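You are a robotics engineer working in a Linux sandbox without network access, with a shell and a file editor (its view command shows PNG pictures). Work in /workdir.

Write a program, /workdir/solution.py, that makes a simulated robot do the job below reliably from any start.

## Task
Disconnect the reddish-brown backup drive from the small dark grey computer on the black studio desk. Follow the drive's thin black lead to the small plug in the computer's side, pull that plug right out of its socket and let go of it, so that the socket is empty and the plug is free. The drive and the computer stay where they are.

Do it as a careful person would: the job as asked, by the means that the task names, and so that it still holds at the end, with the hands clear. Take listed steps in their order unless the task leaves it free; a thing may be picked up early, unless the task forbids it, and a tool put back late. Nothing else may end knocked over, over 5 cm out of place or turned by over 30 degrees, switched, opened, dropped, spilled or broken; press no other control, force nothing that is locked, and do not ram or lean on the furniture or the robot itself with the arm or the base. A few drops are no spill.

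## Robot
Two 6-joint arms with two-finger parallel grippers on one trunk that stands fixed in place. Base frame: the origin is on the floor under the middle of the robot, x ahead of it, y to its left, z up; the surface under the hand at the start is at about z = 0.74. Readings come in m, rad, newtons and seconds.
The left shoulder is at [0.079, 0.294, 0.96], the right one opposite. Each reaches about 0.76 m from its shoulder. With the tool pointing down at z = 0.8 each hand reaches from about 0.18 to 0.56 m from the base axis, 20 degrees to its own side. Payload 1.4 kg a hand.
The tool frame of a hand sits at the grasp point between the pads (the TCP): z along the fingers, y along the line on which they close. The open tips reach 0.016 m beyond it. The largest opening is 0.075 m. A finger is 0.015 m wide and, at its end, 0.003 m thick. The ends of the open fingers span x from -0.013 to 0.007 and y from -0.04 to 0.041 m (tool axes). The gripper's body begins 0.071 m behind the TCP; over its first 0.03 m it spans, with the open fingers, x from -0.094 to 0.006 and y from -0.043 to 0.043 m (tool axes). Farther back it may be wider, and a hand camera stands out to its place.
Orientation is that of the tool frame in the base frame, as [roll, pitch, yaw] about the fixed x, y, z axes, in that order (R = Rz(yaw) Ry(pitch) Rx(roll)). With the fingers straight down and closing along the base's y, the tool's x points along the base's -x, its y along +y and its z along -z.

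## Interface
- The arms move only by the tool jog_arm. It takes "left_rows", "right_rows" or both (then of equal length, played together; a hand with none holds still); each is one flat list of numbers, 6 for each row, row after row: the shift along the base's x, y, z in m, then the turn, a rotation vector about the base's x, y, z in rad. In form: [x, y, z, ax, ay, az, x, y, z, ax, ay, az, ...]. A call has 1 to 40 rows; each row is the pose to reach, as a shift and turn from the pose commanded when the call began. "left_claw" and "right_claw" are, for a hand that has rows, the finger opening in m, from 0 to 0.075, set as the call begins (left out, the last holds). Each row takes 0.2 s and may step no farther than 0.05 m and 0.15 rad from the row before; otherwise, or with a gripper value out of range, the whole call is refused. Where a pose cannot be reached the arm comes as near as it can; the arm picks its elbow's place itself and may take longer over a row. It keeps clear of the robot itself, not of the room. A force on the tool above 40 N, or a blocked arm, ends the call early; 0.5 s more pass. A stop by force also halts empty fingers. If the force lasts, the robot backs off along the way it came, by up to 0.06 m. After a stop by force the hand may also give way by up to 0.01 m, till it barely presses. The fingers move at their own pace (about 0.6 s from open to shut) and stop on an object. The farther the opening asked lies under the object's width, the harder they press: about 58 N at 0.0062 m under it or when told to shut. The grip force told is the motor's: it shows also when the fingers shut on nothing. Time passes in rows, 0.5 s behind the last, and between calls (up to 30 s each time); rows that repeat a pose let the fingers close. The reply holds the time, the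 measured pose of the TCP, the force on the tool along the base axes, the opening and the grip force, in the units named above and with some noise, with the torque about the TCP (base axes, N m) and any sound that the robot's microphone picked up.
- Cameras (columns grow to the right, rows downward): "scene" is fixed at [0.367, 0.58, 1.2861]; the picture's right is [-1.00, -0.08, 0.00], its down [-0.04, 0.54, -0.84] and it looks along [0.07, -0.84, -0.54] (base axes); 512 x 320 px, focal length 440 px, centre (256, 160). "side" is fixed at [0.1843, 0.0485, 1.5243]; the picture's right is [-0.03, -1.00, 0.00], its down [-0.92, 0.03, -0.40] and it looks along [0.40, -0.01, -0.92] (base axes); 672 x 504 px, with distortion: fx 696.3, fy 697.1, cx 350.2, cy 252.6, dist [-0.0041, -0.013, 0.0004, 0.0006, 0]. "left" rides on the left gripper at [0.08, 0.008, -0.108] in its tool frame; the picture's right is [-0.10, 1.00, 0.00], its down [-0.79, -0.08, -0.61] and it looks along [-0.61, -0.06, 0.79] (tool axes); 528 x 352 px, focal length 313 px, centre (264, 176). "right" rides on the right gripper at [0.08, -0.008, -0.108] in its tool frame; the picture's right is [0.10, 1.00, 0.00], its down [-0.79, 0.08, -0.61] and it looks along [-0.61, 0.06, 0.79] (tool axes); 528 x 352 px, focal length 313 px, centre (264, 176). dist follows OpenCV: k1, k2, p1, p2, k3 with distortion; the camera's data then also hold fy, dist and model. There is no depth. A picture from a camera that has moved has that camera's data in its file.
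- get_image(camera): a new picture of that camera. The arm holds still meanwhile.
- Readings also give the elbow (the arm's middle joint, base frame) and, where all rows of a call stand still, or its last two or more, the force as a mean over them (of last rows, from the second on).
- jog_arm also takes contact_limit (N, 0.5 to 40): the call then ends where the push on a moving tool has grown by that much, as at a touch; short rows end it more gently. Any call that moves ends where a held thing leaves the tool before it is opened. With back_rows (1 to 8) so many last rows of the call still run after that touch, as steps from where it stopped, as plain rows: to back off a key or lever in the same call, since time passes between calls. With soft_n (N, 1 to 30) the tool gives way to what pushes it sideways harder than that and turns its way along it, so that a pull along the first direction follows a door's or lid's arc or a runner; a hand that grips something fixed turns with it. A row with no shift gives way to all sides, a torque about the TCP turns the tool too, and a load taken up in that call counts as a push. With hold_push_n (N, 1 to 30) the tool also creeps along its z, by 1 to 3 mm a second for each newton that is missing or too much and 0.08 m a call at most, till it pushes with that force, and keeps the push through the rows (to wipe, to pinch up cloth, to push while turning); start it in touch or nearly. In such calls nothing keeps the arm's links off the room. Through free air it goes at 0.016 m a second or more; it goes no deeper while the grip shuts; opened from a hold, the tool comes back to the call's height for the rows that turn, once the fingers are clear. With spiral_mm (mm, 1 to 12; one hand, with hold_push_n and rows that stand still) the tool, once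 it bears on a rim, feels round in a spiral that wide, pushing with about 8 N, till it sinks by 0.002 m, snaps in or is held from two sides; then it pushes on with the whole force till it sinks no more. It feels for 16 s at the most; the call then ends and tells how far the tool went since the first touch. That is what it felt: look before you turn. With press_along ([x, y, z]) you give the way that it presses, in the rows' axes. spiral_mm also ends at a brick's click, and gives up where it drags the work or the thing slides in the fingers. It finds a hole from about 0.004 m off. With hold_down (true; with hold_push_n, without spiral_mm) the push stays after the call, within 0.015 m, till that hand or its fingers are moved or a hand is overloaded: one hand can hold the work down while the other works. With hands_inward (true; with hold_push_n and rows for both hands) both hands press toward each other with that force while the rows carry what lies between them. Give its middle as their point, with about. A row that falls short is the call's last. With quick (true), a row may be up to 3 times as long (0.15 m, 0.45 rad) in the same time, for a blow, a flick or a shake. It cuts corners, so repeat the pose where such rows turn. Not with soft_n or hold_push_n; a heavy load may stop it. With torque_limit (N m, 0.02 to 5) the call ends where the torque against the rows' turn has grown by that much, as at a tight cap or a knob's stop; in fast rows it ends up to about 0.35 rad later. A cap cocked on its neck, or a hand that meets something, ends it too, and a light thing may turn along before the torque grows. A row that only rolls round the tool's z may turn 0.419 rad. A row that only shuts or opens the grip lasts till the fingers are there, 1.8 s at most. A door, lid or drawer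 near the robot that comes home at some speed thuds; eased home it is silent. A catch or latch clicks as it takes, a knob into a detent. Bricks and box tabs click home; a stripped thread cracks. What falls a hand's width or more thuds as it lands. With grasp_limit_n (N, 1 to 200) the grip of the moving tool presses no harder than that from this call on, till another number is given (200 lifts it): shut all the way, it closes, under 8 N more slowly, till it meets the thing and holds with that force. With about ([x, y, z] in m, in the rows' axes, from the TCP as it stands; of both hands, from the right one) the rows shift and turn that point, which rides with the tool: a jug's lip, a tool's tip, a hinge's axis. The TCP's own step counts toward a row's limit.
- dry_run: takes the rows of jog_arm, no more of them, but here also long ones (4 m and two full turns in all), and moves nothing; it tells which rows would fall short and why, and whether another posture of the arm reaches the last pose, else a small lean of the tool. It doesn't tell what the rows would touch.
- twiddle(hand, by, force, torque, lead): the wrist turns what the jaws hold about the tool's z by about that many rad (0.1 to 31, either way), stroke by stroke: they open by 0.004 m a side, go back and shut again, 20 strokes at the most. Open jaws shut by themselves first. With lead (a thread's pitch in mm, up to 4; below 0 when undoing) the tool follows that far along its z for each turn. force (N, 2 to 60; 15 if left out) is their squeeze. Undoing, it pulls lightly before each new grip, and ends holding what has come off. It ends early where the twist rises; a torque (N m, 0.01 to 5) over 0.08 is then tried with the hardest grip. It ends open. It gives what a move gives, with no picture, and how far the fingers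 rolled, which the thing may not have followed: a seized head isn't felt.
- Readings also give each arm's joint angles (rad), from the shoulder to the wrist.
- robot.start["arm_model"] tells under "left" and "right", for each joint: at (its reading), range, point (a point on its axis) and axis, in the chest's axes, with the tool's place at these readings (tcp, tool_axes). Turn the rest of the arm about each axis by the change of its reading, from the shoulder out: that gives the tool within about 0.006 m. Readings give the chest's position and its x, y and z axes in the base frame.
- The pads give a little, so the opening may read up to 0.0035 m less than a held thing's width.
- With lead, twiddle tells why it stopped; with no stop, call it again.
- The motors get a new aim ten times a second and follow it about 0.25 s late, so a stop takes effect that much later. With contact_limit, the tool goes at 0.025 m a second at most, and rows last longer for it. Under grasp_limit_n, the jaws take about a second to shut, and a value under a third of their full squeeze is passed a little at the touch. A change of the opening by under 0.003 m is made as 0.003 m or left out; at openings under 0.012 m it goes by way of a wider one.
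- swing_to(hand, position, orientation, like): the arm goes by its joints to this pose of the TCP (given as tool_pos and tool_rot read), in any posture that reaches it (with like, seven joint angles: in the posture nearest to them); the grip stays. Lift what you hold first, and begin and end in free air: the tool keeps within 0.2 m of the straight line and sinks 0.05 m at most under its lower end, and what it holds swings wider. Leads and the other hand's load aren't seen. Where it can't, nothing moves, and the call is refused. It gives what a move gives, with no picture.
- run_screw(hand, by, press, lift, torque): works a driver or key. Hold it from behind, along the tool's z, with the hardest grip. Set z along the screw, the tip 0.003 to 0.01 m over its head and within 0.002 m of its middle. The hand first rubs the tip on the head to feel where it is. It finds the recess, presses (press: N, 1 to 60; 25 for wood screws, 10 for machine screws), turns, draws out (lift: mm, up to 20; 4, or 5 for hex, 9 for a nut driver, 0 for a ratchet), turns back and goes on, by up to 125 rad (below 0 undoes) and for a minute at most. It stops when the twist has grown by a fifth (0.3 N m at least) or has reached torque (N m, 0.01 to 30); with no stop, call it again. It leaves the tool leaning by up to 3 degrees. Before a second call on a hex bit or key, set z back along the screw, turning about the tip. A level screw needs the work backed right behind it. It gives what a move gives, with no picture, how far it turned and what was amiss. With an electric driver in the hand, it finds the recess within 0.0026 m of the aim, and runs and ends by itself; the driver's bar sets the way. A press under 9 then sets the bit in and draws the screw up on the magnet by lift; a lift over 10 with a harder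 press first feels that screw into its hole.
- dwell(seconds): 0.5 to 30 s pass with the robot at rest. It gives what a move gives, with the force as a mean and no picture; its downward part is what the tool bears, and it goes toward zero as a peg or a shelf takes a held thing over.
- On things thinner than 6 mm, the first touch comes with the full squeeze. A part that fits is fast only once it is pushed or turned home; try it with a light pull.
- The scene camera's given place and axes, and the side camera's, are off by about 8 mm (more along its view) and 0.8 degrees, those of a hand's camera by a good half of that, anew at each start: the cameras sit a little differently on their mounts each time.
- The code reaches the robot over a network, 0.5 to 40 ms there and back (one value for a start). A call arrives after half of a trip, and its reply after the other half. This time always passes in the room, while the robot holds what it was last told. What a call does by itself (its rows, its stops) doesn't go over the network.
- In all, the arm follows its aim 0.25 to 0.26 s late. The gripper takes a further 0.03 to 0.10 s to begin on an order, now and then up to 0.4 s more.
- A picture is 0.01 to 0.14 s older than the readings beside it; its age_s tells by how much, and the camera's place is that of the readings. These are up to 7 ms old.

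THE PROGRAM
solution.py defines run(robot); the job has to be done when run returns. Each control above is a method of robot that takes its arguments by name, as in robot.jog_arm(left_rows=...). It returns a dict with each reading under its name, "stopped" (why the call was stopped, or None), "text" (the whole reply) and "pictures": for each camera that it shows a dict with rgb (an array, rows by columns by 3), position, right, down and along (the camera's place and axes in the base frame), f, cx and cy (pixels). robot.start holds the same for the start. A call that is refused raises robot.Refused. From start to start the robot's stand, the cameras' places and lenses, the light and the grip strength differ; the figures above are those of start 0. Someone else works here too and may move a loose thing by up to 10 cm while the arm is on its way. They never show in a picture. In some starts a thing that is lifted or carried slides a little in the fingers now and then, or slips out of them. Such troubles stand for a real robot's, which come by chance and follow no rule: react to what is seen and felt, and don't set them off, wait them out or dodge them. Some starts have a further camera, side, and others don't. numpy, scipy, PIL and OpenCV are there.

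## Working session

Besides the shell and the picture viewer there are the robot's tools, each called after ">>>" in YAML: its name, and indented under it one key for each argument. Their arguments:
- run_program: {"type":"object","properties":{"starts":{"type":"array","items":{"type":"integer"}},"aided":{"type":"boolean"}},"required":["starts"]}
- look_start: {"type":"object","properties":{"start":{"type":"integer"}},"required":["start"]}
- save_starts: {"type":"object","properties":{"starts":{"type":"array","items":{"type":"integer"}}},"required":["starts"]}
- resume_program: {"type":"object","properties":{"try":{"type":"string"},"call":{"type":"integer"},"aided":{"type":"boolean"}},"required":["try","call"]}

Start 0 reads:
time_s: 0.0
left_tool_pos: [0.337, 0.2083, 0.987]
left_tool_rot: [3.136, 0.006, 3.141]
left_wrist_force: [-0.4, 0.1, -0.1]
left_wrist_torque: [-0.01, 0.02, 0.0]
left_opening: 0.075
left_gripper_force: 0.0
left_joint angles: [0.281, 0.23, 0.0, 1.538, 1.368, 1.578, 0.283]
left_elbow: [0.1371, 0.2781, 1.2171]
right_tool_pos: [0.3109, -0.119, 1.0021]
right_tool_rot: [3.138, 0.0, -3.14]
right_wrist_force: [-0.1, 0.5, -0.2]
right_wrist_torque: [0.01, 0.0, 0.0]
right_opening: 0.075
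right_gripper_force: 0.0
right_joint angles: [0.548, 0.288, 0.0, 1.407, 1.445, 1.567, 0.548]
right_elbow: [0.141, -0.2499, 1.2131]
chest position: [-0.0, -0.0001, 0.9599]
chest axes: [[1.0, -0.0002, 0.0], [0.0002, 1.0, 0.0], [0.0, 0.0, 1.0]]
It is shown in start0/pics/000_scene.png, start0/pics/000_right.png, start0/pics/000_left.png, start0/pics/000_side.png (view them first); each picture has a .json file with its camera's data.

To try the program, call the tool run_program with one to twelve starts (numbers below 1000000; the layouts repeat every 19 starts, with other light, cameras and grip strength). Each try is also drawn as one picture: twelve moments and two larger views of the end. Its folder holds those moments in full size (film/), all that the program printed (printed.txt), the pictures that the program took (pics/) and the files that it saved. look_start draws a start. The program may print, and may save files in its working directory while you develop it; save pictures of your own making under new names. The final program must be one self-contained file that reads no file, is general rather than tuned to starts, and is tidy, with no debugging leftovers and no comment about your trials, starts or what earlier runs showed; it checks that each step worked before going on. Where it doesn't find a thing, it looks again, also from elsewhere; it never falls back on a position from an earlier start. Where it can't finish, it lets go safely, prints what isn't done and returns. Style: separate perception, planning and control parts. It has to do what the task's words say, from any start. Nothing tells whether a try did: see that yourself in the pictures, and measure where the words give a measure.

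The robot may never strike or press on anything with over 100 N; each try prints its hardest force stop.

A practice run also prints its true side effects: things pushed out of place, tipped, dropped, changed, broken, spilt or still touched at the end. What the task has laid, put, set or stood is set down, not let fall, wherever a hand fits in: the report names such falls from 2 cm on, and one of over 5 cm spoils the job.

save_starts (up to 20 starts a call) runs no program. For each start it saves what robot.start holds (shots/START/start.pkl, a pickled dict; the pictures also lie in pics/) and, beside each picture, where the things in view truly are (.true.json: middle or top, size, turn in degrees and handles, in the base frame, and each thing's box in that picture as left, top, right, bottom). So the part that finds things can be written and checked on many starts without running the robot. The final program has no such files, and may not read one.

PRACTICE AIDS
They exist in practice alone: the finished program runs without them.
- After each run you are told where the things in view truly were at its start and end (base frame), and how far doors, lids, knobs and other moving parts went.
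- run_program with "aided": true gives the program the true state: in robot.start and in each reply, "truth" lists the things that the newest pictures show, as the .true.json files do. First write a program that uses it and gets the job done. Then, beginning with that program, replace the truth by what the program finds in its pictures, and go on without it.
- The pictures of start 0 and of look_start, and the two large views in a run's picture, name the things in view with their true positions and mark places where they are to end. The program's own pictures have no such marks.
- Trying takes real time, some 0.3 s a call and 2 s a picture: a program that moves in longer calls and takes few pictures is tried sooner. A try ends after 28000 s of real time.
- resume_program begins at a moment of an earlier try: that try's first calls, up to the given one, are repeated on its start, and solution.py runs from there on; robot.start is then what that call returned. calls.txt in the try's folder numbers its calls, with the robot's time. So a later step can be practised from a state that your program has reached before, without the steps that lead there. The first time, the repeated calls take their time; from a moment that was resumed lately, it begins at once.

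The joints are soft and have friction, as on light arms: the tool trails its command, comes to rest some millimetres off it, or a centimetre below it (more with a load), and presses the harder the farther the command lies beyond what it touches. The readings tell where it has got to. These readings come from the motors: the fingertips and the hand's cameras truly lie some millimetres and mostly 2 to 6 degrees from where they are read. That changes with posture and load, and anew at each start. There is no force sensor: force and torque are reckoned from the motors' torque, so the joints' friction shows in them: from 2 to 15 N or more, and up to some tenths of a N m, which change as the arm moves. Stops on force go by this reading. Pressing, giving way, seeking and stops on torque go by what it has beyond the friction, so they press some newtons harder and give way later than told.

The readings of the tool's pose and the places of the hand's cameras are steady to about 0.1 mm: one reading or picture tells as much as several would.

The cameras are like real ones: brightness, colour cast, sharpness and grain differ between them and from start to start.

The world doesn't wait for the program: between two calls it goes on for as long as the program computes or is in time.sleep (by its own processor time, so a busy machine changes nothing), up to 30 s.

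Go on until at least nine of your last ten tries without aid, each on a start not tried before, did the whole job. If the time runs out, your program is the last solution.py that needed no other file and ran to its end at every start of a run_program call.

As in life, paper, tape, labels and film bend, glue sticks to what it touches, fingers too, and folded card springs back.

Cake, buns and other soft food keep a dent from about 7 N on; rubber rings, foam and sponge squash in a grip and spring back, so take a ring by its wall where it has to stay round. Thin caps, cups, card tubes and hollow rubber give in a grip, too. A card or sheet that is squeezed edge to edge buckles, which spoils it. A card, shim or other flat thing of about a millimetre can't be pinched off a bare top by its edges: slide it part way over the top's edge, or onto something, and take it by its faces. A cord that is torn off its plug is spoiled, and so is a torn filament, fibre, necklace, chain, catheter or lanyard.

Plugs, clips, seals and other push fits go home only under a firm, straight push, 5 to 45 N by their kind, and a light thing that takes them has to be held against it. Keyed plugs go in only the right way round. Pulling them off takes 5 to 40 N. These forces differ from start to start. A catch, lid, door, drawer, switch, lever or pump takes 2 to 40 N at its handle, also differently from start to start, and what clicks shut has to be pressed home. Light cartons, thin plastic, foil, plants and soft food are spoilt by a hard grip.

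```bash
cd /workdir; ls -laR . | head -50; for f in start0/pics/*.json; do echo $f; cat $f; echo; done; nproc; free -g; python3 -V; pip list 2>/dev/null
```

```text
.:
total 16
drwxr-xr-x  4 agent agent 4096 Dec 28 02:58 .
drwxr-xr-x 22 root  root  4096 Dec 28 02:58 ..
drwxr-xr-x  2 agent agent 4096 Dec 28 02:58 pics
drwxr-xr-x  3 agent agent 4096 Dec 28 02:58 start0

./pics:
total 8
drwxr-xr-x 2 agent agent 4096 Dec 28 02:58 .
drwxr-xr-x 4 agent agent 4096 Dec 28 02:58 ..

./start0:
total 12
drwxr-xr-x 3 agent agent 4096 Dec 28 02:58 .
drwxr-xr-x 4 agent agent 4096 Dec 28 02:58 ..
drwxr-xr-x 2 agent agent 4096 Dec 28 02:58 pics

./start0/pics:
total 1276
drwxr-xr-x 2 agent agent   4096 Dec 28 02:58 .
drwxr-xr-x 3 agent agent   4096 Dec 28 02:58 ..
-rw-r--r-- 1 agent agent    199 Jan  1  1970 000_left.json
-rw-r--r-- 1 agent agent 304194 Jan  1  1970 000_left.png
-rw-r--r-- 1 agent agent    197 Jan  1  1970 000_right.json
-rw-r--r-- 1 agent agent 294069 Jan  1  1970 000_right.png
-rw-r--r-- 1 agent agent    196 Jan  1  1970 000_scene.json
-rw-r--r-- 1 agent agent 234871 Jan  1  1970 000_scene.png
-rw-r--r-- 1 agent agent    276 Jan  1  1970 000_side.json
-rw-r--r-- 1 agent agent 439923 Jan  1  1970 000_side.png
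start0/pics/000_left.json
{"position": [0.2571, 0.2156, 1.0937], "right": [0.0965, 0.9953, 0.0052], "down": [0.7834, -0.0791, 0.6165], "along": [0.6141, -0.0553, -0.7873], "f": 312.8, "cx": 264.0, "cy": 176.0, "age_s": 0.093}
start0/pics/000_right.json
{"position": [0.2312, -0.1271, 1.1093], "right": [-0.0997, 0.995, 0.0037], "down": [0.7872, 0.0766, 0.6121], "along": [0.6087, 0.064, -0.7909], "f": 312.8, "cx": 264.0, "cy": 176.0, "age_s": 0.086}
start0/pics/000_scene.json
{"position": [0.367, 0.58, 1.2861], "right": [-0.9967, -0.0816, 0.0], "down": [-0.0443, 0.5419, -0.8393], "along": [0.0685, -0.8365, -0.5437], "f": 439.6, "cx": 256.0, "cy": 160.0, "age_s": 0.083}
start0/pics/000_side.json
{"position": [0.1843, 0.0485, 1.5243], "right": [-0.031, -0.9995, 0.0], "down": [-0.9173, 0.0284, -0.3973], "along": [0.3971, -0.0123, -0.9177], "f": 696.3, "cx": 350.2, "cy": 252.6, "fy": 697.1, "dist": [-0.0041, -0.013, 0.0004, 0.0006, 0], "model": "radial", "age_s": 0.099}
2
               total        used        free      shared  buff/cache   available
Mem:               3           0           3           0           0           3
Swap:              0           0           0
Python 3.13.15
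```

View /workdir/start0/pics/000_scene.png

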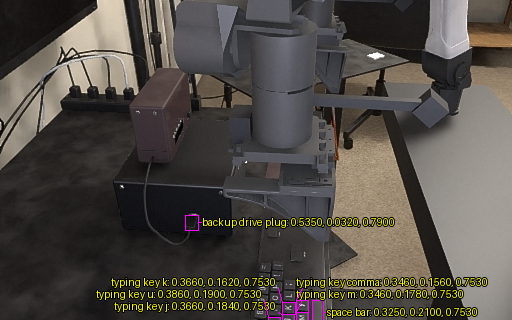

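View /workdir/start0/pics/000_side.png

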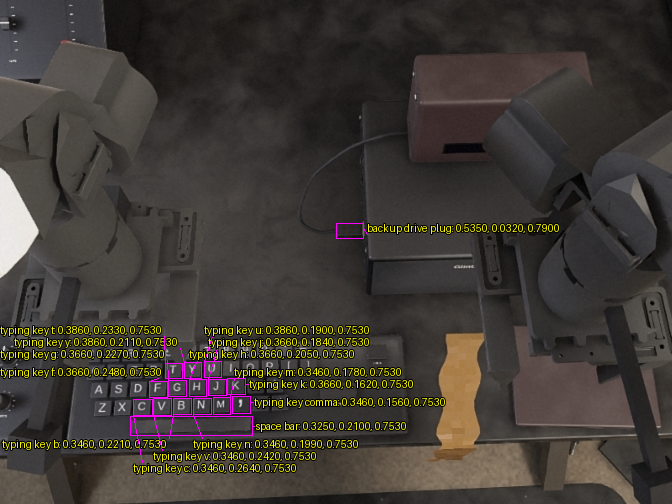

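View /workdir/start0/pics/000_left.png

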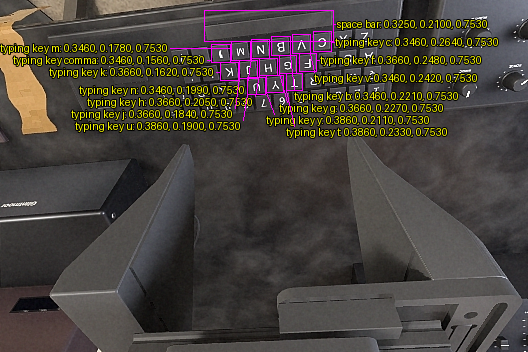

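View /workdir/start0/pics/000_right.png

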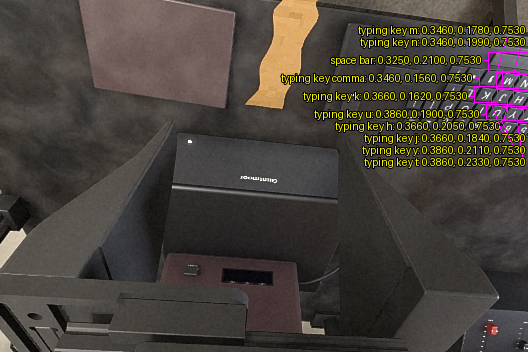

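>>> save_starts:
  starts: [0,1,2,3,4,5,6,7,8,9,10,11,12,13,14,15,16,17,18,19]

```text
shots/0: start.pkl, pics/000_scene.true.json, pics/000_right.true.json, pics/000_left.true.json, pics/000_side.true.json
shots/1: start.pkl, pics/000_scene.true.json, pics/000_right.true.json, pics/000_left.true.json, pics/000_side.true.json
shots/2: start.pkl, pics/000_scene.true.json, pics/000_right.true.json, pics/000_left.true.json, pics/000_side.true.json
shots/3: start.pkl, pics/000_scene.true.json, pics/000_right.true.json, pics/000_left.true.json, pics/000_side.true.json
shots/4: start.pkl, pics/000_scene.true.json, pics/000_right.true.json, pics/000_left.true.json, pics/000_side.true.json
shots/5: start.pkl, pics/000_scene.true.json, pics/000_right.true.json, pics/000_left.true.json, pics/000_side.true.json
shots/6: start.pkl, pics/000_scene.true.json, pics/000_right.true.json, pics/000_left.true.json, pics/000_side.true.json
shots/7: start.pkl, pics/000_scene.true.json, pics/000_right.true.json, pics/000_left.true.json, pics/000_side.true.json
shots/8: start.pkl, pics/000_scene.true.json, pics/000_right.true.json, pics/000_left.true.json, pics/000_side.true.json
shots/9: start.pkl, pics/000_scene.true.json, pics/000_right.true.json, pics/000_left.true.json, pics/000_side.true.json
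shots/10: start.pkl, pics/000_scene.true.json, pics/000_right.true.json, pics/000_left.true.json, pics/000_side.true.json
shots/11: start.pkl, pics/000_scene.true.json, pics/000_right.true.json, pics/000_left.true.json, pics/000_side.true.json
shots/12: start.pkl, pics/000_scene.true.json, pics/000_right.true.json, pics/000_left.true.json, pics/000_side.true.json
shots/13: start.pkl, pics/000_scene.true.json, pics/000_right.true.json, pics/000_left.true.json, pics/000_side.true.json
shots/14: start.pkl, pics/000_scene.true.json, pics/000_right.true.json, pics/000_left.true.json, pics/000_side.true.json
shots/15: start.pkl, pics/000_scene.true.json, pics/000_right.true.json, pics/000_left.true.json, pics/000_side.true.json
shots/16: start.pkl, pics/000_scene.true.json, pics/000_right.true.json, pics/000_left.true.json, pics/000_side.true.json
shots/17: start.pkl, pics/000_scene.true.json, pics/000_right.true.json, pics/000_left.true.json, pics/000_side.true.json
shots/18: start.pkl, pics/000_scene.true.json, pics/000_right.true.json, pics/000_left.true.json, pics/000_side.true.json
shots/19: start.pkl, pics/000_scene.true.json, pics/000_right.true.json, pics/000_left.true.json, pics/000_side.true.json
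```

```bash
cd /workdir; ls -R shots | head -40; python3 -c "
import numpy, scipy, PIL, cv2; print(numpy.__version__, scipy.__version__, PIL.__version__, cv2.__version__)"; python3 -c "
import pkgutil; print([m.name for m in pkgutil.iter_modules() if 'site-packages' in str(m.module_finder)])"; which gcc g++ cc
```

```text
shots:
0
1
10
11
12
13
14
15
16
17
18
19
2
3
4
5
6
7
8
9

shots/0:
pics
start.pkl

shots/0/pics:
000_left.json
000_left.png
000_left.true.json
000_right.json
000_right.png
000_right.true.json
000_scene.json
000_scene.png
000_scene.true.json
000_side.json
000_side.png
000_side.true.json

2.3.5 1.16.1 12.3.0 4.12.0
['OpenGL', 'PIL', 'absl', 'etils', 'fsspec', 'glfw', 'importlib_resources', 'mujoco', 'numpy', 'scipy', 'typing_extensions', 'zipp']which: no gcc in (/usr/local/sbin:/usr/local/bin:/usr/sbin:/usr/bin:/sbin:/bin)
which: no g++ in (/usr/local/sbin:/usr/local/bin:/usr/sbin:/usr/bin:/sbin:/bin)
which: no cc in (/usr/local/sbin:/usr/local/bin:/usr/sbin:/usr/bin:/sbin:/bin)
```

```bash
cd /workdir; python3 -c "
import pickle, json, numpy as np
s=pickle.load(open('shots/0/start.pkl','rb'))
for k,v in s.items():
    if k=='pictures':
        for c,p in v.items(): print(c,{a:(b.shape if a=='rgb' else b) for a,b in p.items()})
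    else: print(k,':',v)
"; python3 -c "
import json
for c in ['scene','side','left','right']:
    t=json.load(open(f'/workdir/shots/0/pics/000_{c}.true.json'))
    print(c,type(t))
    L=t if isinstance(t,list) else t.get('things',t)
    for x in L:
        if 'key' not in str(x): print('  ',x)
"
```

```text
stopped : None
text : time_s: 0.0
left_tool_pos: [0.337, 0.2083, 0.987]
left_tool_rot: [3.136, 0.006, 3.141]
left_wrist_force: [-0.4, 0.1, -0.1]
left_wrist_torque: [-0.01, 0.02, 0.0]
left_opening: 0.075
left_gripper_force: 0.0
left_joint angles: [0.281, 0.23, 0.0, 1.538, 1.368, 1.578, 0.283]
left_elbow: [0.1371, 0.2781, 1.2171]
right_tool_pos: [0.3109, -0.119, 1.0021]
right_tool_rot: [3.138, 0.0, -3.14]
right_wrist_force: [-0.1, 0.5, -0.2]
right_wrist_torque: [0.01, 0.0, 0.0]
right_opening: 0.075
right_gripper_force: 0.0
right_joint angles: [0.548, 0.288, 0.0, 1.407, 1.445, 1.567, 0.548]
right_elbow: [0.141, -0.2499, 1.2131]
chest position: [-0.0, -0.0001, 0.9599]
chest axes: [[1.0, -0.0002, 0.0], [0.0002, 1.0, 0.0], [0.0, 0.0, 1.0]]
time_s : 0.0
left_tool_pos : [0.337, 0.2083, 0.987]
left_tool_rot : [3.136, 0.006, 3.141]
left_wrist_force : [-0.4, 0.1, -0.1]
left_wrist_torque : [-0.01, 0.02, 0.0]
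left_opening : 0.075
left_gripper_force : 0.0
left_joint angles : [0.281, 0.23, 0.0, 1.538, 1.368, 1.578, 0.283]
left_elbow : [0.1371, 0.2781, 1.2171]
right_tool_pos : [0.3109, -0.119, 1.0021]
right_tool_rot : [3.138, 0.0, -3.14]
right_wrist_force : [-0.1, 0.5, -0.2]
right_wrist_torque : [0.01, 0.0, 0.0]
right_opening : 0.075
right_gripper_force : 0.0
right_joint angles : [0.548, 0.288, 0.0, 1.407, 1.445, 1.567, 0.548]
right_elbow : [0.141, -0.2499, 1.2131]
chest position : [-0.0, -0.0001, 0.9599]
chest axes : [[1.0, -0.0002, 0.0], [0.0002, 1.0, 0.0], [0.0, 0.0, 1.0]]
scene {'position': array([0.367 , 0.58  , 1.2861]), 'right': array([-0.9967, -0.0816,  0.    ]), 'down': array([-0.0443,  0.5419, -0.8393]), 'along': array([ 0.0685, -0.8365, -0.5437]), 'f': 439.6, 'cx': 256.0, 'cy': 160.0, 'age_s': 0.083, 'rgb': (320, 512, 3)}
right {'position': array([ 0.2312, -0.1271,  1.1093]), 'right': array([-0.0997,  0.995 ,  0.0037]), 'down': array([0.7872, 0.0766, 0.6121]), 'along': array([ 0.6087,  0.064 , -0.7909]), 'f': 312.8, 'cx': 264.0, 'cy': 176.0, 'age_s': 0.086, 'rgb': (352, 528, 3)}
left {'position': array([0.2571, 0.2156, 1.0937]), 'right': array([0.0965, 0.9953, 0.0052]), 'down': array([ 0.7834, -0.0791,  0.6165]), 'along': array([ 0.6141, -0.0553, -0.7873]), 'f': 312.8, 'cx': 264.0, 'cy': 176.0, 'age_s': 0.093, 'rgb': (352, 528, 3)}
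side {'position': array([0.1843, 0.0485, 1.5243]), 'right': array([-0.031 , -0.9995,  0.    ]), 'down': array([-0.9173,  0.0284, -0.3973]), 'along': array([ 0.3971, -0.0123, -0.9177]), 'f': 696.3, 'cx': 350.2, 'cy': 252.6, 'fy': 697.1, 'dist': array([-0.0041, -0.013 ,  0.0004,  0.0006,  0.    ]), 'model': 'radial', 'age_s': 0.099, 'rgb': (504, 672, 3)}
arm_model : {'left': {'at': [0.2817, 0.23126, 0.0, 1.53764, 1.36834, 1.57725, 0.28205], 'range': [[-2.58309, 3.01942], [-1.53589, 2.05949], [0.0, 0.0], [0.03491, 3.05433], [-1.53589, 1.53589], [0.03491, 3.10669], [-2.05949, 2.05949]], 'point': [[0.06, 0.3, -0.0409], [0.0792, 0.2944, 0.0], [0.0792, 0.2944, 0.0], [0.1373, 0.2776, 0.257], [0.3794, 0.2075, 0.2676], [0.4177, 0.1965, 0.1938], [0.3799, 0.2076, 0.1583]], 'axis': [[0.0, 0.0, -1.0], [0.278, 0.9606, 0.0], [0.0, 0.0, 0.0], [0.278, 0.9606, 0.0], [0.278, 0.9606, 0.0], [0.9606, -0.278, 0.0043], [-0.0059, -0.0049, 1.0]], 'slides': [False, False, False, False, False, False, False], 'tcp': [0.3367, 0.2083, 0.027], 'tool_axes': [[-1.0, -0.0003, -0.0059], [-0.0003, 1.0, 0.0049], [0.0059, 0.0049, -1.0]]}, 'right': {'at': [0.54891, 0.2885, 0.0, 1.40639, 1.44513, 1.56713, 0.54734], 'range': [[-2.58309, 3.01942], [-1.53589, 2.05949], [0.0, 0.0], [0.03491, 3.05433], [-1.53589, 1.53589], [0.03491, 3.10669], [-2.05949, 2.05949]], 'point': [[0.06, -0.3, -0.0409], [0.077, -0.2895, 0.0], [0.077, -0.2895, 0.0], [0.1411, -0.2504, 0.2531], [0.3549, -0.1196, 0.2823], [0.3887, -0.099, 0.2084], [0.355, -0.1195, 0.173]], 'axis': [[0.0, 0.0, 1.0], [-0.5217, 0.8531, 0.0], [0.0, 0.0, 0.0], [-0.5217, 0.8531, 0.0], [-0.5217, 0.8531, 0.0], [-0.8531, -0.5217, -0.0016], [-0.0006, 0.004, -1.0]], 'slides': [False, False, False, False, False, False, False], 'tcp': [0.3109, -0.119, 0.0421], 'tool_axes':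 [[-1.0, -0.0015, 0.0006], [-0.0015, 1.0, 0.004], [-0.0006, 0.004, -1.0]]}}
scene <class 'dict'>
   {'name': 'backup drive plug', 'centre': [0.535, 0.032, 0.79], 'size': [0.008, 0.016, 0.03], 'yaw': 81.0, 'tilt': 90, 'foot_top_z': [0.786, 0.794], 'box': [185, 215, 198, 230]}
   {'name': 'space bar', 'centre': [0.325, 0.21, 0.753], 'handles': [[0.325, 0.21, 0.755]], 'moves': 'slides', 'axis': [0.0, 0.0, -1.0], 'now': -0.0, 'shut_open': [0.0, 0.003], 'box': [312, 300, 323, 320]}
side <class 'dict'>
   {'name': 'backup drive plug', 'centre': [0.535, 0.032, 0.79], 'size': [0.008, 0.016, 0.03], 'yaw': 81.0, 'tilt': 90, 'foot_top_z': [0.786, 0.794], 'box': [336, 223, 363, 238]}
   {'name': 'space bar', 'centre': [0.325, 0.21, 0.753], 'handles': [[0.325, 0.21, 0.755]], 'moves': 'slides', 'axis': [0.0, 0.0, -1.0], 'now': -0.0, 'shut_open': [0.0, 0.003], 'box': [130, 416, 252, 435]}
left <class 'dict'>
   {'name': 'backup drive plug', 'centre': [0.535, 0.032, 0.79], 'size': [0.008, 0.016, 0.03], 'yaw': 81.0, 'tilt': 90, 'foot_top_z': [0.786, 0.794]}
   {'name': 'space bar', 'centre': [0.325, 0.21, 0.753], 'handles': [[0.325, 0.21, 0.755]], 'moves': 'slides', 'axis': [0.0, 0.0, -1.0], 'now': -0.0, 'shut_open': [0.0, 0.003], 'box': [204, 10, 333, 41]}
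right <class 'dict'>
   {'name': 'backup drive plug', 'centre': [0.535, 0.032, 0.79], 'size': [0.008, 0.016, 0.03], 'yaw': 81.0, 'tilt': 90, 'foot_top_z': [0.786, 0.794]}
   {'name': 'space bar', 'centre': [0.325, 0.21, 0.753], 'handles': [[0.325, 0.21, 0.755]], 'moves': 'slides', 'axis': [0.0, 0.0, -1.0], 'now': -0.0, 'shut_open': [0.0, 0.003], 'box': [488, 52, 528, 71]}
```

```bash
cd /workdir; mkdir -p dev; cat > dev/ov.py <<'E'
import pickle, json, numpy as np, cv2,sys
rows=[]
for i in range(20):
    s=pickle.load(open(f'shots/{i}/start.pkl','rb'))
    P=s['pictures']
    t=json.load(open(f'shots/{i}/pics/000_scene.true.json'))
    L=t['things'] if 'things' in t else t
    pl=[x for x in L if 'plug' in x['name']]
    print(i,list(P),pl and {k:v for k,v in pl[0].items() if k!='name'},[x['name'] for x in L if 'key' not in x['name'] and 'plug' not in x['name']], s['left_tool_pos'],s['right_tool_pos'],s['chest position'],P['scene']['position'],P['scene']['f'],P['scene']['rgb'].shape,P['left']['f'],P['left']['rgb'].shape)
for name in ['scene','side','left','right']:
  for part in range(2):
    ims=[]
    for i in range(part*10,part*10+10):
        s=pickle.load(open(f'shots/{i}/start.pkl','rb'))
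        p=s['pictures'].get(name)
        im=np.zeros((352,528,3),np.uint8)
        if p is not None:
            a=p['rgb'][:,:,::-1]; k=min(528/a.shape[1],352/a.shape[0]); a=cv2.resize(a,None,fx=k,fy=k,interpolation=cv2.INTER_AREA); im[:a.shape[0],:a.shape[1]]=a[:352,:528]
        cv2.putText(im,str(i),(5,25),0,0.8,(0,255,255),2)
        ims.append(im)
    ims+= [ims[0]*0]*2
    cv2.imwrite(f'dev/ov_{name}{part}.png',np.vstack([np.hstack(ims[r*3:r*3+3]) for r in range(4)]))
E
python3 dev/ov.py; python3 -c "
import json;t=json.load(open('/workdir/shots/0/pics/000_scene.true.json'));print(t.keys())"
```

```text
0 ['scene', 'right', 'left', 'side'] {'centre': [0.535, 0.032, 0.79], 'size': [0.008, 0.016, 0.03], 'yaw': 81.0, 'tilt': 90, 'foot_top_z': [0.786, 0.794], 'box': [185, 215, 198, 230]} ['space bar'] [0.337, 0.2083, 0.987] [0.3109, -0.119, 1.0021] [-0.0, -0.0001, 0.9599] [0.367  0.58   1.2861] 439.6 (320, 512, 3) 312.8 (352, 528, 3)
1 ['scene', 'right', 'left', 'side'] {'centre': [0.535, -0.018, 0.79], 'size': [0.008, 0.016, 0.03], 'yaw': 81.0, 'tilt': 90, 'foot_top_z': [0.786, 0.794], 'box': [179, 217, 189, 233]} ['space bar'] [0.3558, 0.1712, 0.9563] [0.3136, -0.1145, 0.9429] [-0.0, -0.0, 0.9599] [0.5024 0.5163 1.2987] 439.6 (320, 512, 3) 312.8 (352, 528, 3)
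2 ['scene', 'right', 'left', 'side'] {'centre': [0.485, -0.018, 0.79], 'size': [0.008, 0.016, 0.03], 'yaw': 81.0, 'tilt': 90, 'foot_top_z': [0.786, 0.794], 'box': [177, 228, 192, 244]} [] [0.3205, 0.0907, 0.9496] [0.3117, -0.116, 0.9737] [0.0001, -0.0001, 0.9599] [0.2809 0.5127 1.2286] 439.6 (320, 512, 3) 312.8 (352, 528, 3)
3 ['scene', 'right', 'left', 'side'] {'centre': [0.535, 0.032, 0.79], 'size': [0.008, 0.016, 0.03], 'yaw': 81.0, 'tilt': 90, 'foot_top_z': [0.786, 0.794], 'box': [174, 219, 192, 233]} ['trackpad', 'space bar'] [0.3002, 0.1484, 1.0046] [0.3098, -0.1249, 0.9514] [0.0002, -0.0, 0.9601] [0.1541 0.5012 1.2268] 439.6 (320, 512, 3) 312.8 (352, 528, 3)
4 ['scene', 'right', 'left', 'side'] {'centre': [0.535, -0.018, 0.79], 'size': [0.008, 0.016, 0.03], 'yaw': 81.0, 'tilt': 90, 'foot_top_z': [0.786, 0.794], 'box': [167, 221, 180, 240]} [] [0.3682, 0.143, 0.9018] [0.3057, -0.1327, 0.9602] [-0.0001, -0.0001, 0.96] [0.5743 0.4732 1.291 ] 439.6 (320, 512, 3) 312.8 (352, 528, 3)
5 ['scene', 'right', 'left', 'side'] {'centre': [0.485, -0.018, 0.79], 'size': [0.008, 0.016, 0.03], 'yaw': 81.0, 'tilt': 90, 'foot_top_z': [0.786, 0.794], 'box': [172, 225, 186, 241]} ['backup start button', 'backup drive', 'trackpad', 'computer', 'space bar'] [0.2993, 0.1498, 0.9796] [0.3487, -0.1854, 0.9387] [0.0, 0.0001, 0.96] [0.2975 0.4979 1.2785] 439.6 (320, 512, 3) 312.8 (352, 528, 3)
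6 ['scene', 'right', 'left', 'side'] {'centre': [0.535, 0.032, 0.79], 'size': [0.008, 0.016, 0.03], 'yaw': 81.0, 'tilt': 90, 'foot_top_z': [0.786, 0.794], 'box': [205, 257, 227, 277]} [] [0.3651, 0.1472, 0.9021] [0.3206, -0.0901, 0.9737] [-0.0001, -0.0, 0.96] [0.7596 0.2489 1.3765] 439.6 (320, 512, 3) 312.8 (352, 528, 3)
7 ['scene', 'right', 'left', 'side'] {'centre': [0.535, -0.018, 0.79], 'size': [0.008, 0.016, 0.03], 'yaw': 81.0, 'tilt': 90, 'foot_top_z': [0.786, 0.794], 'box': [190, 234, 209, 254]} ['trackpad', 'space bar'] [0.358, 0.1684, 0.9347] [0.3749, -0.208, 0.9015] [0.0001, -0.0001, 0.9601] [0.7023 0.3022 1.3852] 439.6 (320, 512, 3) 312.8 (352, 528, 3)
8 ['scene', 'right', 'left', 'side'] {'centre': [0.485, -0.018, 0.79], 'size': [0.008, 0.016, 0.03], 'yaw': 81.0, 'tilt': 90, 'foot_top_z': [0.786, 0.794], 'box': [176, 221, 191, 236]} ['backup start button', 'computer', 'backup drive', 'trackpad', 'space bar'] [0.3037, 0.1404, 0.97] [0.3624, -0.1558, 0.902] [-0.0002, 0.0002, 0.9599] [0.2358 0.4679 1.2792] 439.6 (320, 512, 3) 312.8 (352, 528, 3)
9 ['scene', 'right', 'left', 'side'] {'centre': [0.535, 0.032, 0.79], 'size': [0.008, 0.016, 0.03], 'yaw': 81.0, 'tilt': 90, 'foot_top_z': [0.786, 0.794], 'box': [203, 241, 223, 260]} ['space bar'] [0.3361, 0.2027, 0.9565] [0.2649, -0.0653, 0.9828] [-0.0001, 0.0001, 0.9599] [0.728  0.3225 1.4096] 439.6 (320, 512, 3) 312.8 (352, 528, 3)
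10 ['scene', 'right', 'left', 'side'] {'centre': [0.535, -0.018, 0.79], 'size': [0.008, 0.016, 0.03], 'yaw': 81.0, 'tilt': 90, 'foot_top_z': [0.786, 0.794], 'box': [169, 205, 187, 225]} ['trackpad', 'space bar', 'backup start button'] [0.3048, 0.1372, 0.9712] [0.3573, -0.1684, 0.902] [-0.0001, -0.0001, 0.9599] [0.6193 0.3291 1.4032] 439.6 (320, 512, 3) 312.8 (352, 528, 3)
11 ['scene', 'right', 'left', 'side'] {'centre': [0.485, -0.018, 0.79], 'size': [0.008, 0.016, 0.03], 'yaw': 81.0, 'tilt': 90, 'foot_top_z': [0.786, 0.794], 'box': [171, 227, 189, 247]} [] [0.3781, 0.1172, 0.9023] [0.3414, -0.1963, 0.9567] [-0.0001, 0.0001, 0.9598] [0.5882 0.4085 1.2754] 439.6 (320, 512, 3) 312.8 (352, 528, 3)
12 ['scene', 'right', 'left', 'side'] {'centre': [0.535, -0.018, 0.79], 'size': [0.008, 0.016, 0.03], 'yaw': 81.0, 'tilt': 90, 'foot_top_z': [0.786, 0.794], 'box': [189, 210, 201, 227]} [] [0.3861, 0.1666, 0.9016] [0.3142, -0.1141, 0.9423] [-0.0002, -0.0001, 0.9601] [0.537  0.5069 1.2956] 439.6 (320, 512, 3) 312.8 (352, 528, 3)
13 ['scene', 'right', 'left', 'side'] {'centre': [0.485, -0.018, 0.79], 'size': [0.008, 0.016, 0.03], 'yaw': 81.0, 'tilt': 90, 'foot_top_z': [0.786, 0.794], 'box': [174, 203, 188, 220]} ['backup start button', 'space bar'] [0.2624, 0.0779, 1.0023] [0.3114, -0.1177, 0.9873] [0.0001, -0.0, 0.96] [0.2897 0.3814 1.3796] 439.6 (320, 512, 3) 312.8 (352, 528, 3)
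14 ['scene', 'right', 'left', 'side'] {'centre': [0.485, -0.018, 0.79], 'size': [0.008, 0.016, 0.03], 'yaw': 81.0, 'tilt': 90, 'foot_top_z': [0.786, 0.794], 'box': [261, 215, 273, 233]} [] [0.3632, 0.1538, 0.9016] [0.3417, -0.1965, 0.9482] [0.0001, -0.0002, 0.96] [0.5288 0.3922 1.3433] 439.6 (320, 512, 3) 312.8 (352, 528, 3)
15 ['scene', 'right', 'left', 'side'] {'centre': [0.485, -0.018, 0.79], 'size': [0.008, 0.016, 0.03], 'yaw': 81.0, 'tilt': 90, 'foot_top_z': [0.786, 0.794], 'box': [176, 217, 191, 232]} ['space bar'] [0.3005, 0.1472, 0.992] [0.2978, -0.1475, 1.0147] [-0.0001, -0.0003, 0.9601] [0.2199 0.5055 1.2651] 439.6 (320, 512, 3) 312.8 (352, 528, 3)
16 ['scene', 'right', 'left', 'side'] {'centre': [0.485, -0.018, 0.79], 'size': [0.008, 0.016, 0.03], 'yaw': 81.0, 'tilt': 90, 'foot_top_z': [0.786, 0.794], 'box': [183, 232, 204, 250]} ['space bar'] [0.2598, 0.0874, 0.9959] [0.2564, -0.094, 1.0] [0.0001, -0.0001, 0.96] [0.7142 0.2471 1.3568] 439.6 (320, 512, 3) 312.8 (352, 528, 3)
17 ['scene', 'right', 'left', 'side'] {'centre': [0.485, -0.018, 0.79], 'size': [0.008, 0.016, 0.03], 'yaw': 81.0, 'tilt': 90, 'foot_top_z': [0.786, 0.794], 'box': [174, 222, 190, 241]} ['backup start button', 'backup drive', 'computer', 'trackpad'] [0.3139, 0.1145, 0.9594] [0.4146, -0.2183, 0.9016] [0.0001, -0.0001, 0.9598] [0.5342 0.4245 1.2663] 439.6 (320, 512, 3) 312.8 (352, 528, 3)
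18 ['scene', 'right', 'left', 'side'] {'centre': [0.485, -0.018, 0.79], 'size': [0.008, 0.016, 0.03], 'yaw': 81.0, 'tilt': 90, 'foot_top_z': [0.786, 0.794], 'box': [174, 223, 189, 240]} [] [0.3604, 0.1611, 0.9421] [0.2973, -0.1522, 0.9957] [-0.0001, 0.0001, 0.9599] [0.5832 0.496  1.2356] 439.6 (320, 512, 3) 312.8 (352, 528, 3)
19 ['scene', 'right', 'left', 'side'] {'centre': [0.535, 0.032, 0.79], 'size': [0.008, 0.016, 0.03], 'yaw': 81.0, 'tilt': 90, 'foot_top_z': [0.786, 0.794], 'box': [200, 197, 211, 208]} ['space bar'] [0.3037, 0.1405, 0.9568] [0.3073, -0.1305, 1.0037] [0.0002, -0.0001, 0.96] [0.11   0.6775 1.5683] 439.6 (320, 512, 3) 312.8 (352, 528, 3)
dict_keys(['time_s', 'things'])
```

View /workdir/dev/ov_scene0.png

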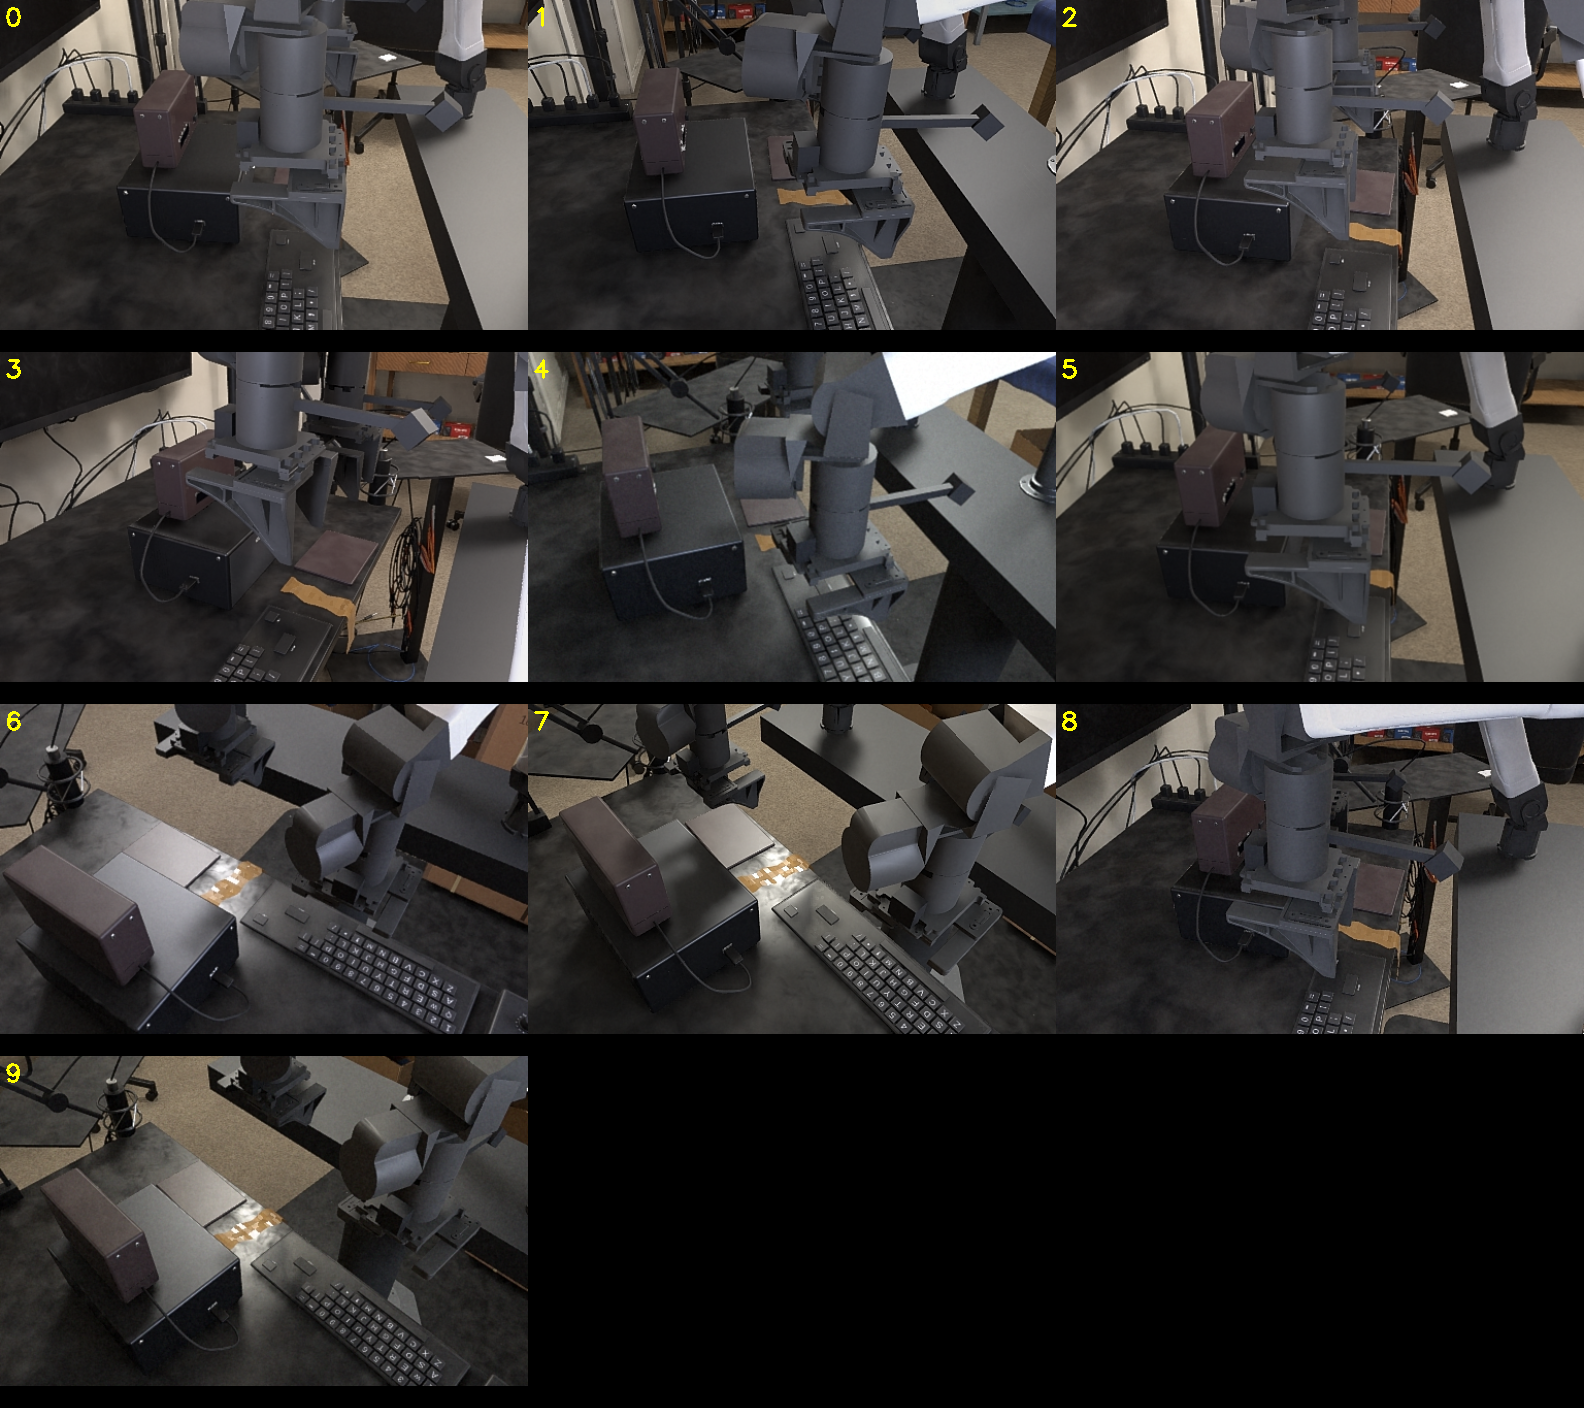

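View /workdir/dev/ov_scene1.png

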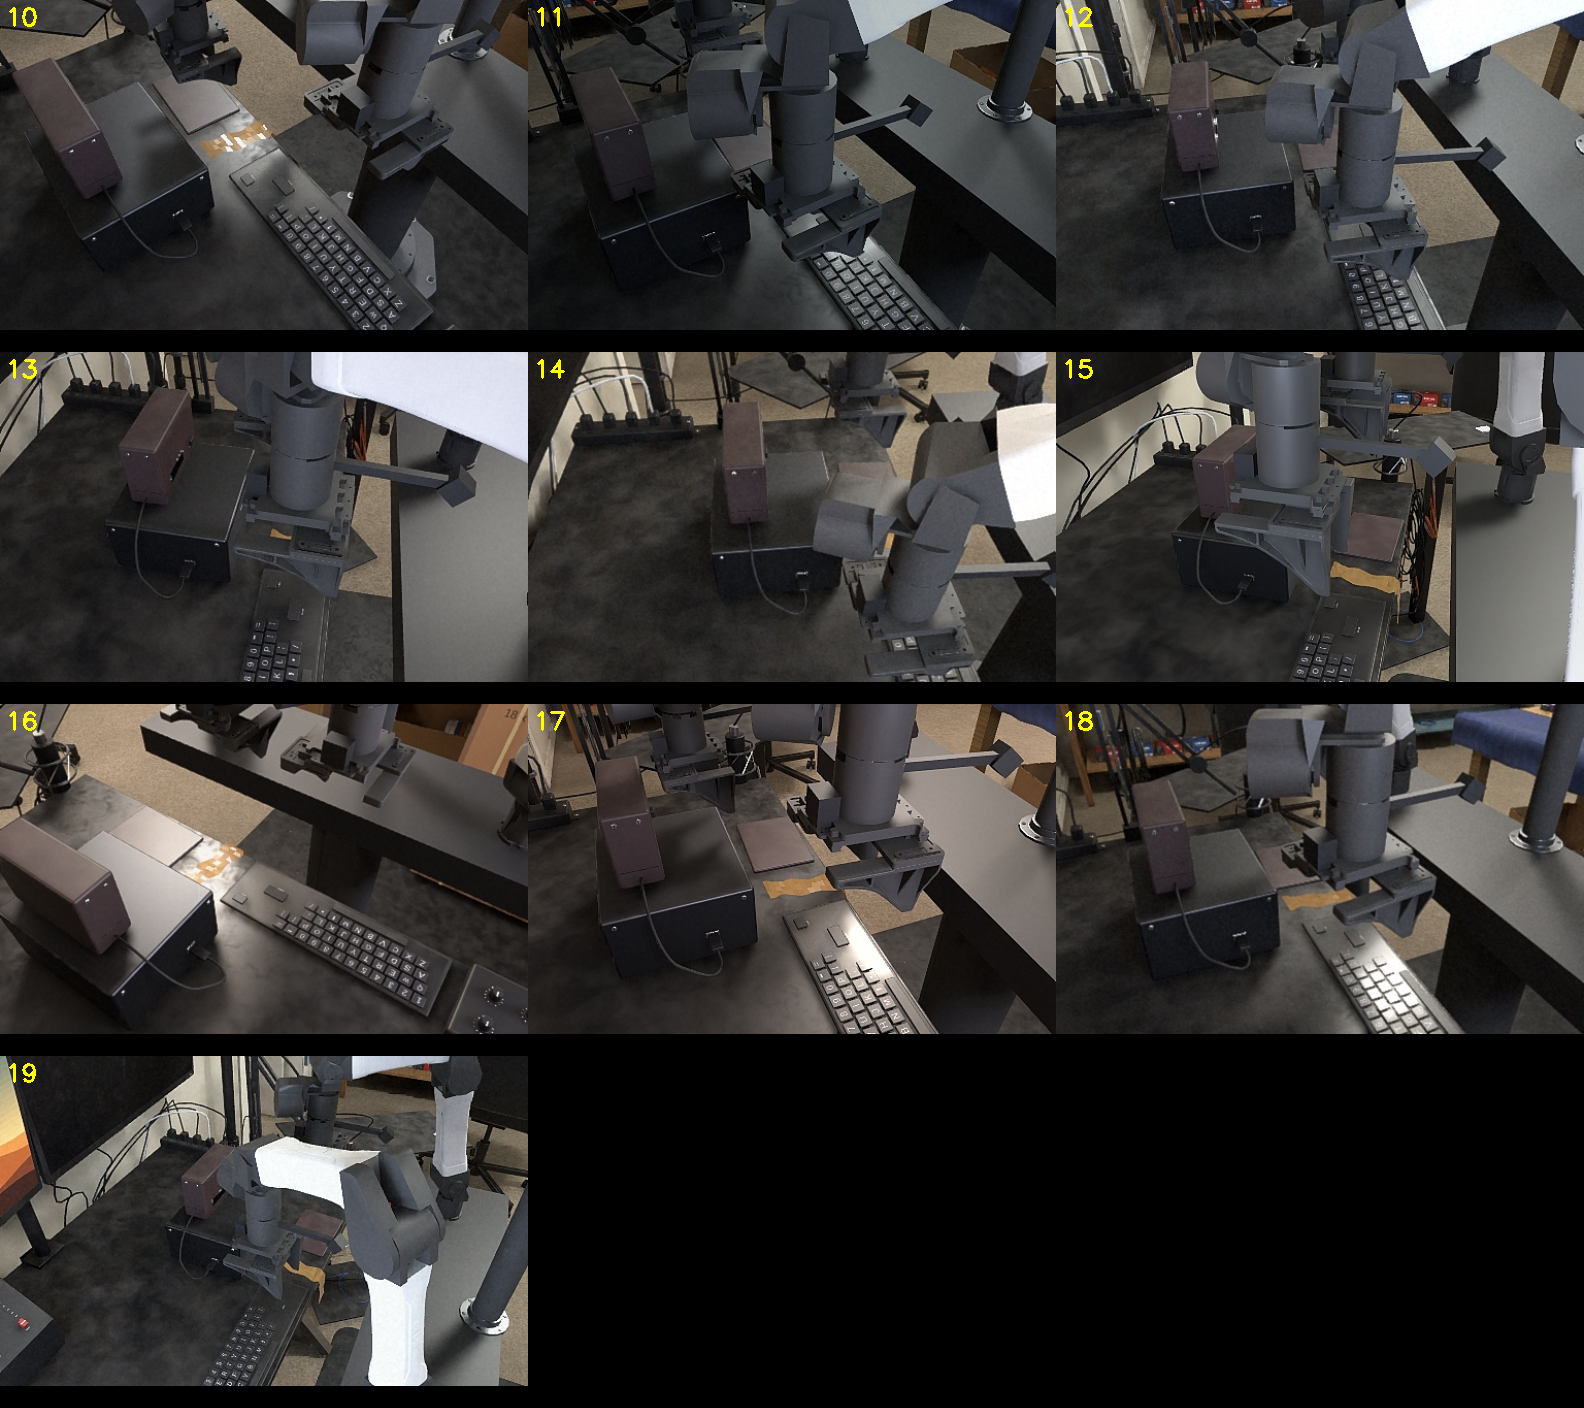

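```bash
cd /workdir; python3 -c "
import json,pickle,cv2,numpy as np
for i in [5,8,17]:
  for c in ['scene','side']:
    t=json.load(open(f'shots/{i}/pics/000_{c}.true.json'))
    for x in t['things']:
        if 'key' not in x['name'] and c=='scene': print(i,c,x)
ims=[]
for i,c in [(0,'scene'),(17,'scene'),(16,'scene'),(0,'side')]:
    t=json.load(open(f'shots/{i}/pics/000_{c}.true.json'))
    b=[x for x in t['things'] if 'plug' in x['name']][0]['box']
    im=cv2.imread(f'shots/{i}/pics/000_{c}.png')
    im=cv2.copyMakeBorder(im,100,100,100,100,0)
    u,v=(b[0]+b[2])//2+100,(b[1]+b[3])//2+100
    a=im[v-90:v+50,u-90:u+70]
    a=(255*(a/255.)**0.55).astype(np.uint8)
    ims.append(cv2.resize(a,None,fx=4,fy=4,interpolation=cv2.INTER_CUBIC))
cv2.imwrite('dev/z.png',np.vstack([np.hstack(ims[:2]),np.hstack(ims[2:])]))
"
```

```text
5 scene {'name': 'backup drive plug', 'centre': [0.485, -0.018, 0.79], 'size': [0.008, 0.016, 0.03], 'yaw': 81.0, 'tilt': 90, 'foot_top_z': [0.786, 0.794], 'box': [172, 225, 186, 241]}
5 scene {'name': 'backup start button', 'centre': [0.526, -0.22, 0.889], 'handles': [[0.523, -0.22, 0.889]], 'moves': 'slides', 'axis': [1.0, 0.0, 0.0], 'now': -0.0, 'shut_open': [0.0, 0.003], 'box': [178, 113, 184, 122]}
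5 scene {'name': 'backup drive', 'centre': [0.56, -0.17, 0.912], 'size': [0.17, 0.06, 0.115], 'yaw': -90.0, 'tilt': 0, 'foot_top_z': [0.855, 0.97], 'box': [114, 70, 185, 170]}
5 scene {'name': 'trackpad', 'centre': [0.318, -0.275, 0.744], 'size': [0.16, 0.115, 0.008], 'yaw': -93.0, 'tilt': 0, 'foot_top_z': [0.74, 0.748], 'box': [304, 152, 320, 199]}
5 scene {'name': 'computer', 'centre': [0.52, -0.15, 0.797], 'size': [0.23, 0.2, 0.115], 'yaw': -90.0, 'tilt': 0, 'foot_top_z': [0.74, 0.855], 'box': [97, 123, 240, 248]}
5 scene {'name': 'space bar', 'centre': [0.275, 0.16, 0.753], 'handles': [[0.275, 0.16, 0.755]], 'moves': 'slides', 'axis': [0.0, 0.0, -1.0], 'now': -0.0, 'shut_open': [0.0, 0.003]}
8 scene {'name': 'backup drive plug', 'centre': [0.485, -0.018, 0.79], 'size': [0.008, 0.016, 0.03], 'yaw': 81.0, 'tilt': 90, 'foot_top_z': [0.786, 0.794], 'box': [176, 221, 191, 236]}
8 scene {'name': 'backup start button', 'centre': [0.526, -0.22, 0.889], 'handles': [[0.523, -0.22, 0.889]], 'moves': 'slides', 'axis': [1.0, 0.0, 0.0], 'now': -0.0, 'shut_open': [0.0, 0.003], 'box': [196, 112, 202, 121]}
8 scene {'name': 'computer', 'centre': [0.52, -0.15, 0.797], 'size': [0.23, 0.2, 0.115], 'yaw': -90.0, 'tilt': 0, 'foot_top_z': [0.74, 0.855], 'box': [111, 122, 228, 246]}
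8 scene {'name': 'backup drive', 'centre': [0.56, -0.17, 0.912], 'size': [0.17, 0.06, 0.115], 'yaw': -90.0, 'tilt': 0, 'foot_top_z': [0.855, 0.97], 'box': [131, 77, 204, 167]}
8 scene {'name': 'trackpad', 'centre': [0.318, -0.275, 0.744], 'size': [0.16, 0.115, 0.008], 'yaw': -93.0, 'tilt': 0, 'foot_top_z': [0.74, 0.748], 'box': [288, 154, 338, 207]}
8 scene {'name': 'space bar', 'centre': [0.275, 0.16, 0.753], 'handles': [[0.275, 0.16, 0.755]], 'moves': 'slides', 'axis': [0.0, 0.0, -1.0], 'now': -0.0, 'shut_open': [0.0, 0.003]}
17 scene {'name': 'backup drive plug', 'centre': [0.485, -0.018, 0.79], 'size': [0.008, 0.016, 0.03], 'yaw': 81.0, 'tilt': 90, 'foot_top_z': [0.786, 0.794], 'box': [174, 222, 190, 241]}
17 scene {'name': 'backup start button', 'centre': [0.526, -0.22, 0.889], 'handles': [[0.523, -0.22, 0.889]], 'moves': 'slides', 'axis': [1.0, 0.0, 0.0], 'now': -0.0, 'shut_open': [0.0, 0.003], 'box': [118, 99, 124, 111]}
17 scene {'name': 'backup drive', 'centre': [0.56, -0.17, 0.912], 'size': [0.17, 0.06, 0.115], 'yaw': -90.0, 'tilt': 0, 'foot_top_z': [0.855, 0.97], 'box': [65, 50, 133, 180]}
17 scene {'name': 'computer', 'centre': [0.52, -0.15, 0.797], 'size': [0.23, 0.2, 0.115], 'yaw': -90.0, 'tilt': 0, 'foot_top_z': [0.74, 0.855], 'box': [65, 100, 223, 267]}
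17 scene {'name': 'trackpad', 'centre': [0.318, -0.275, 0.744], 'size': [0.16, 0.115, 0.008], 'yaw': -93.0, 'tilt': 0, 'foot_top_z': [0.74, 0.748], 'box': [202, 109, 278, 165]}
```

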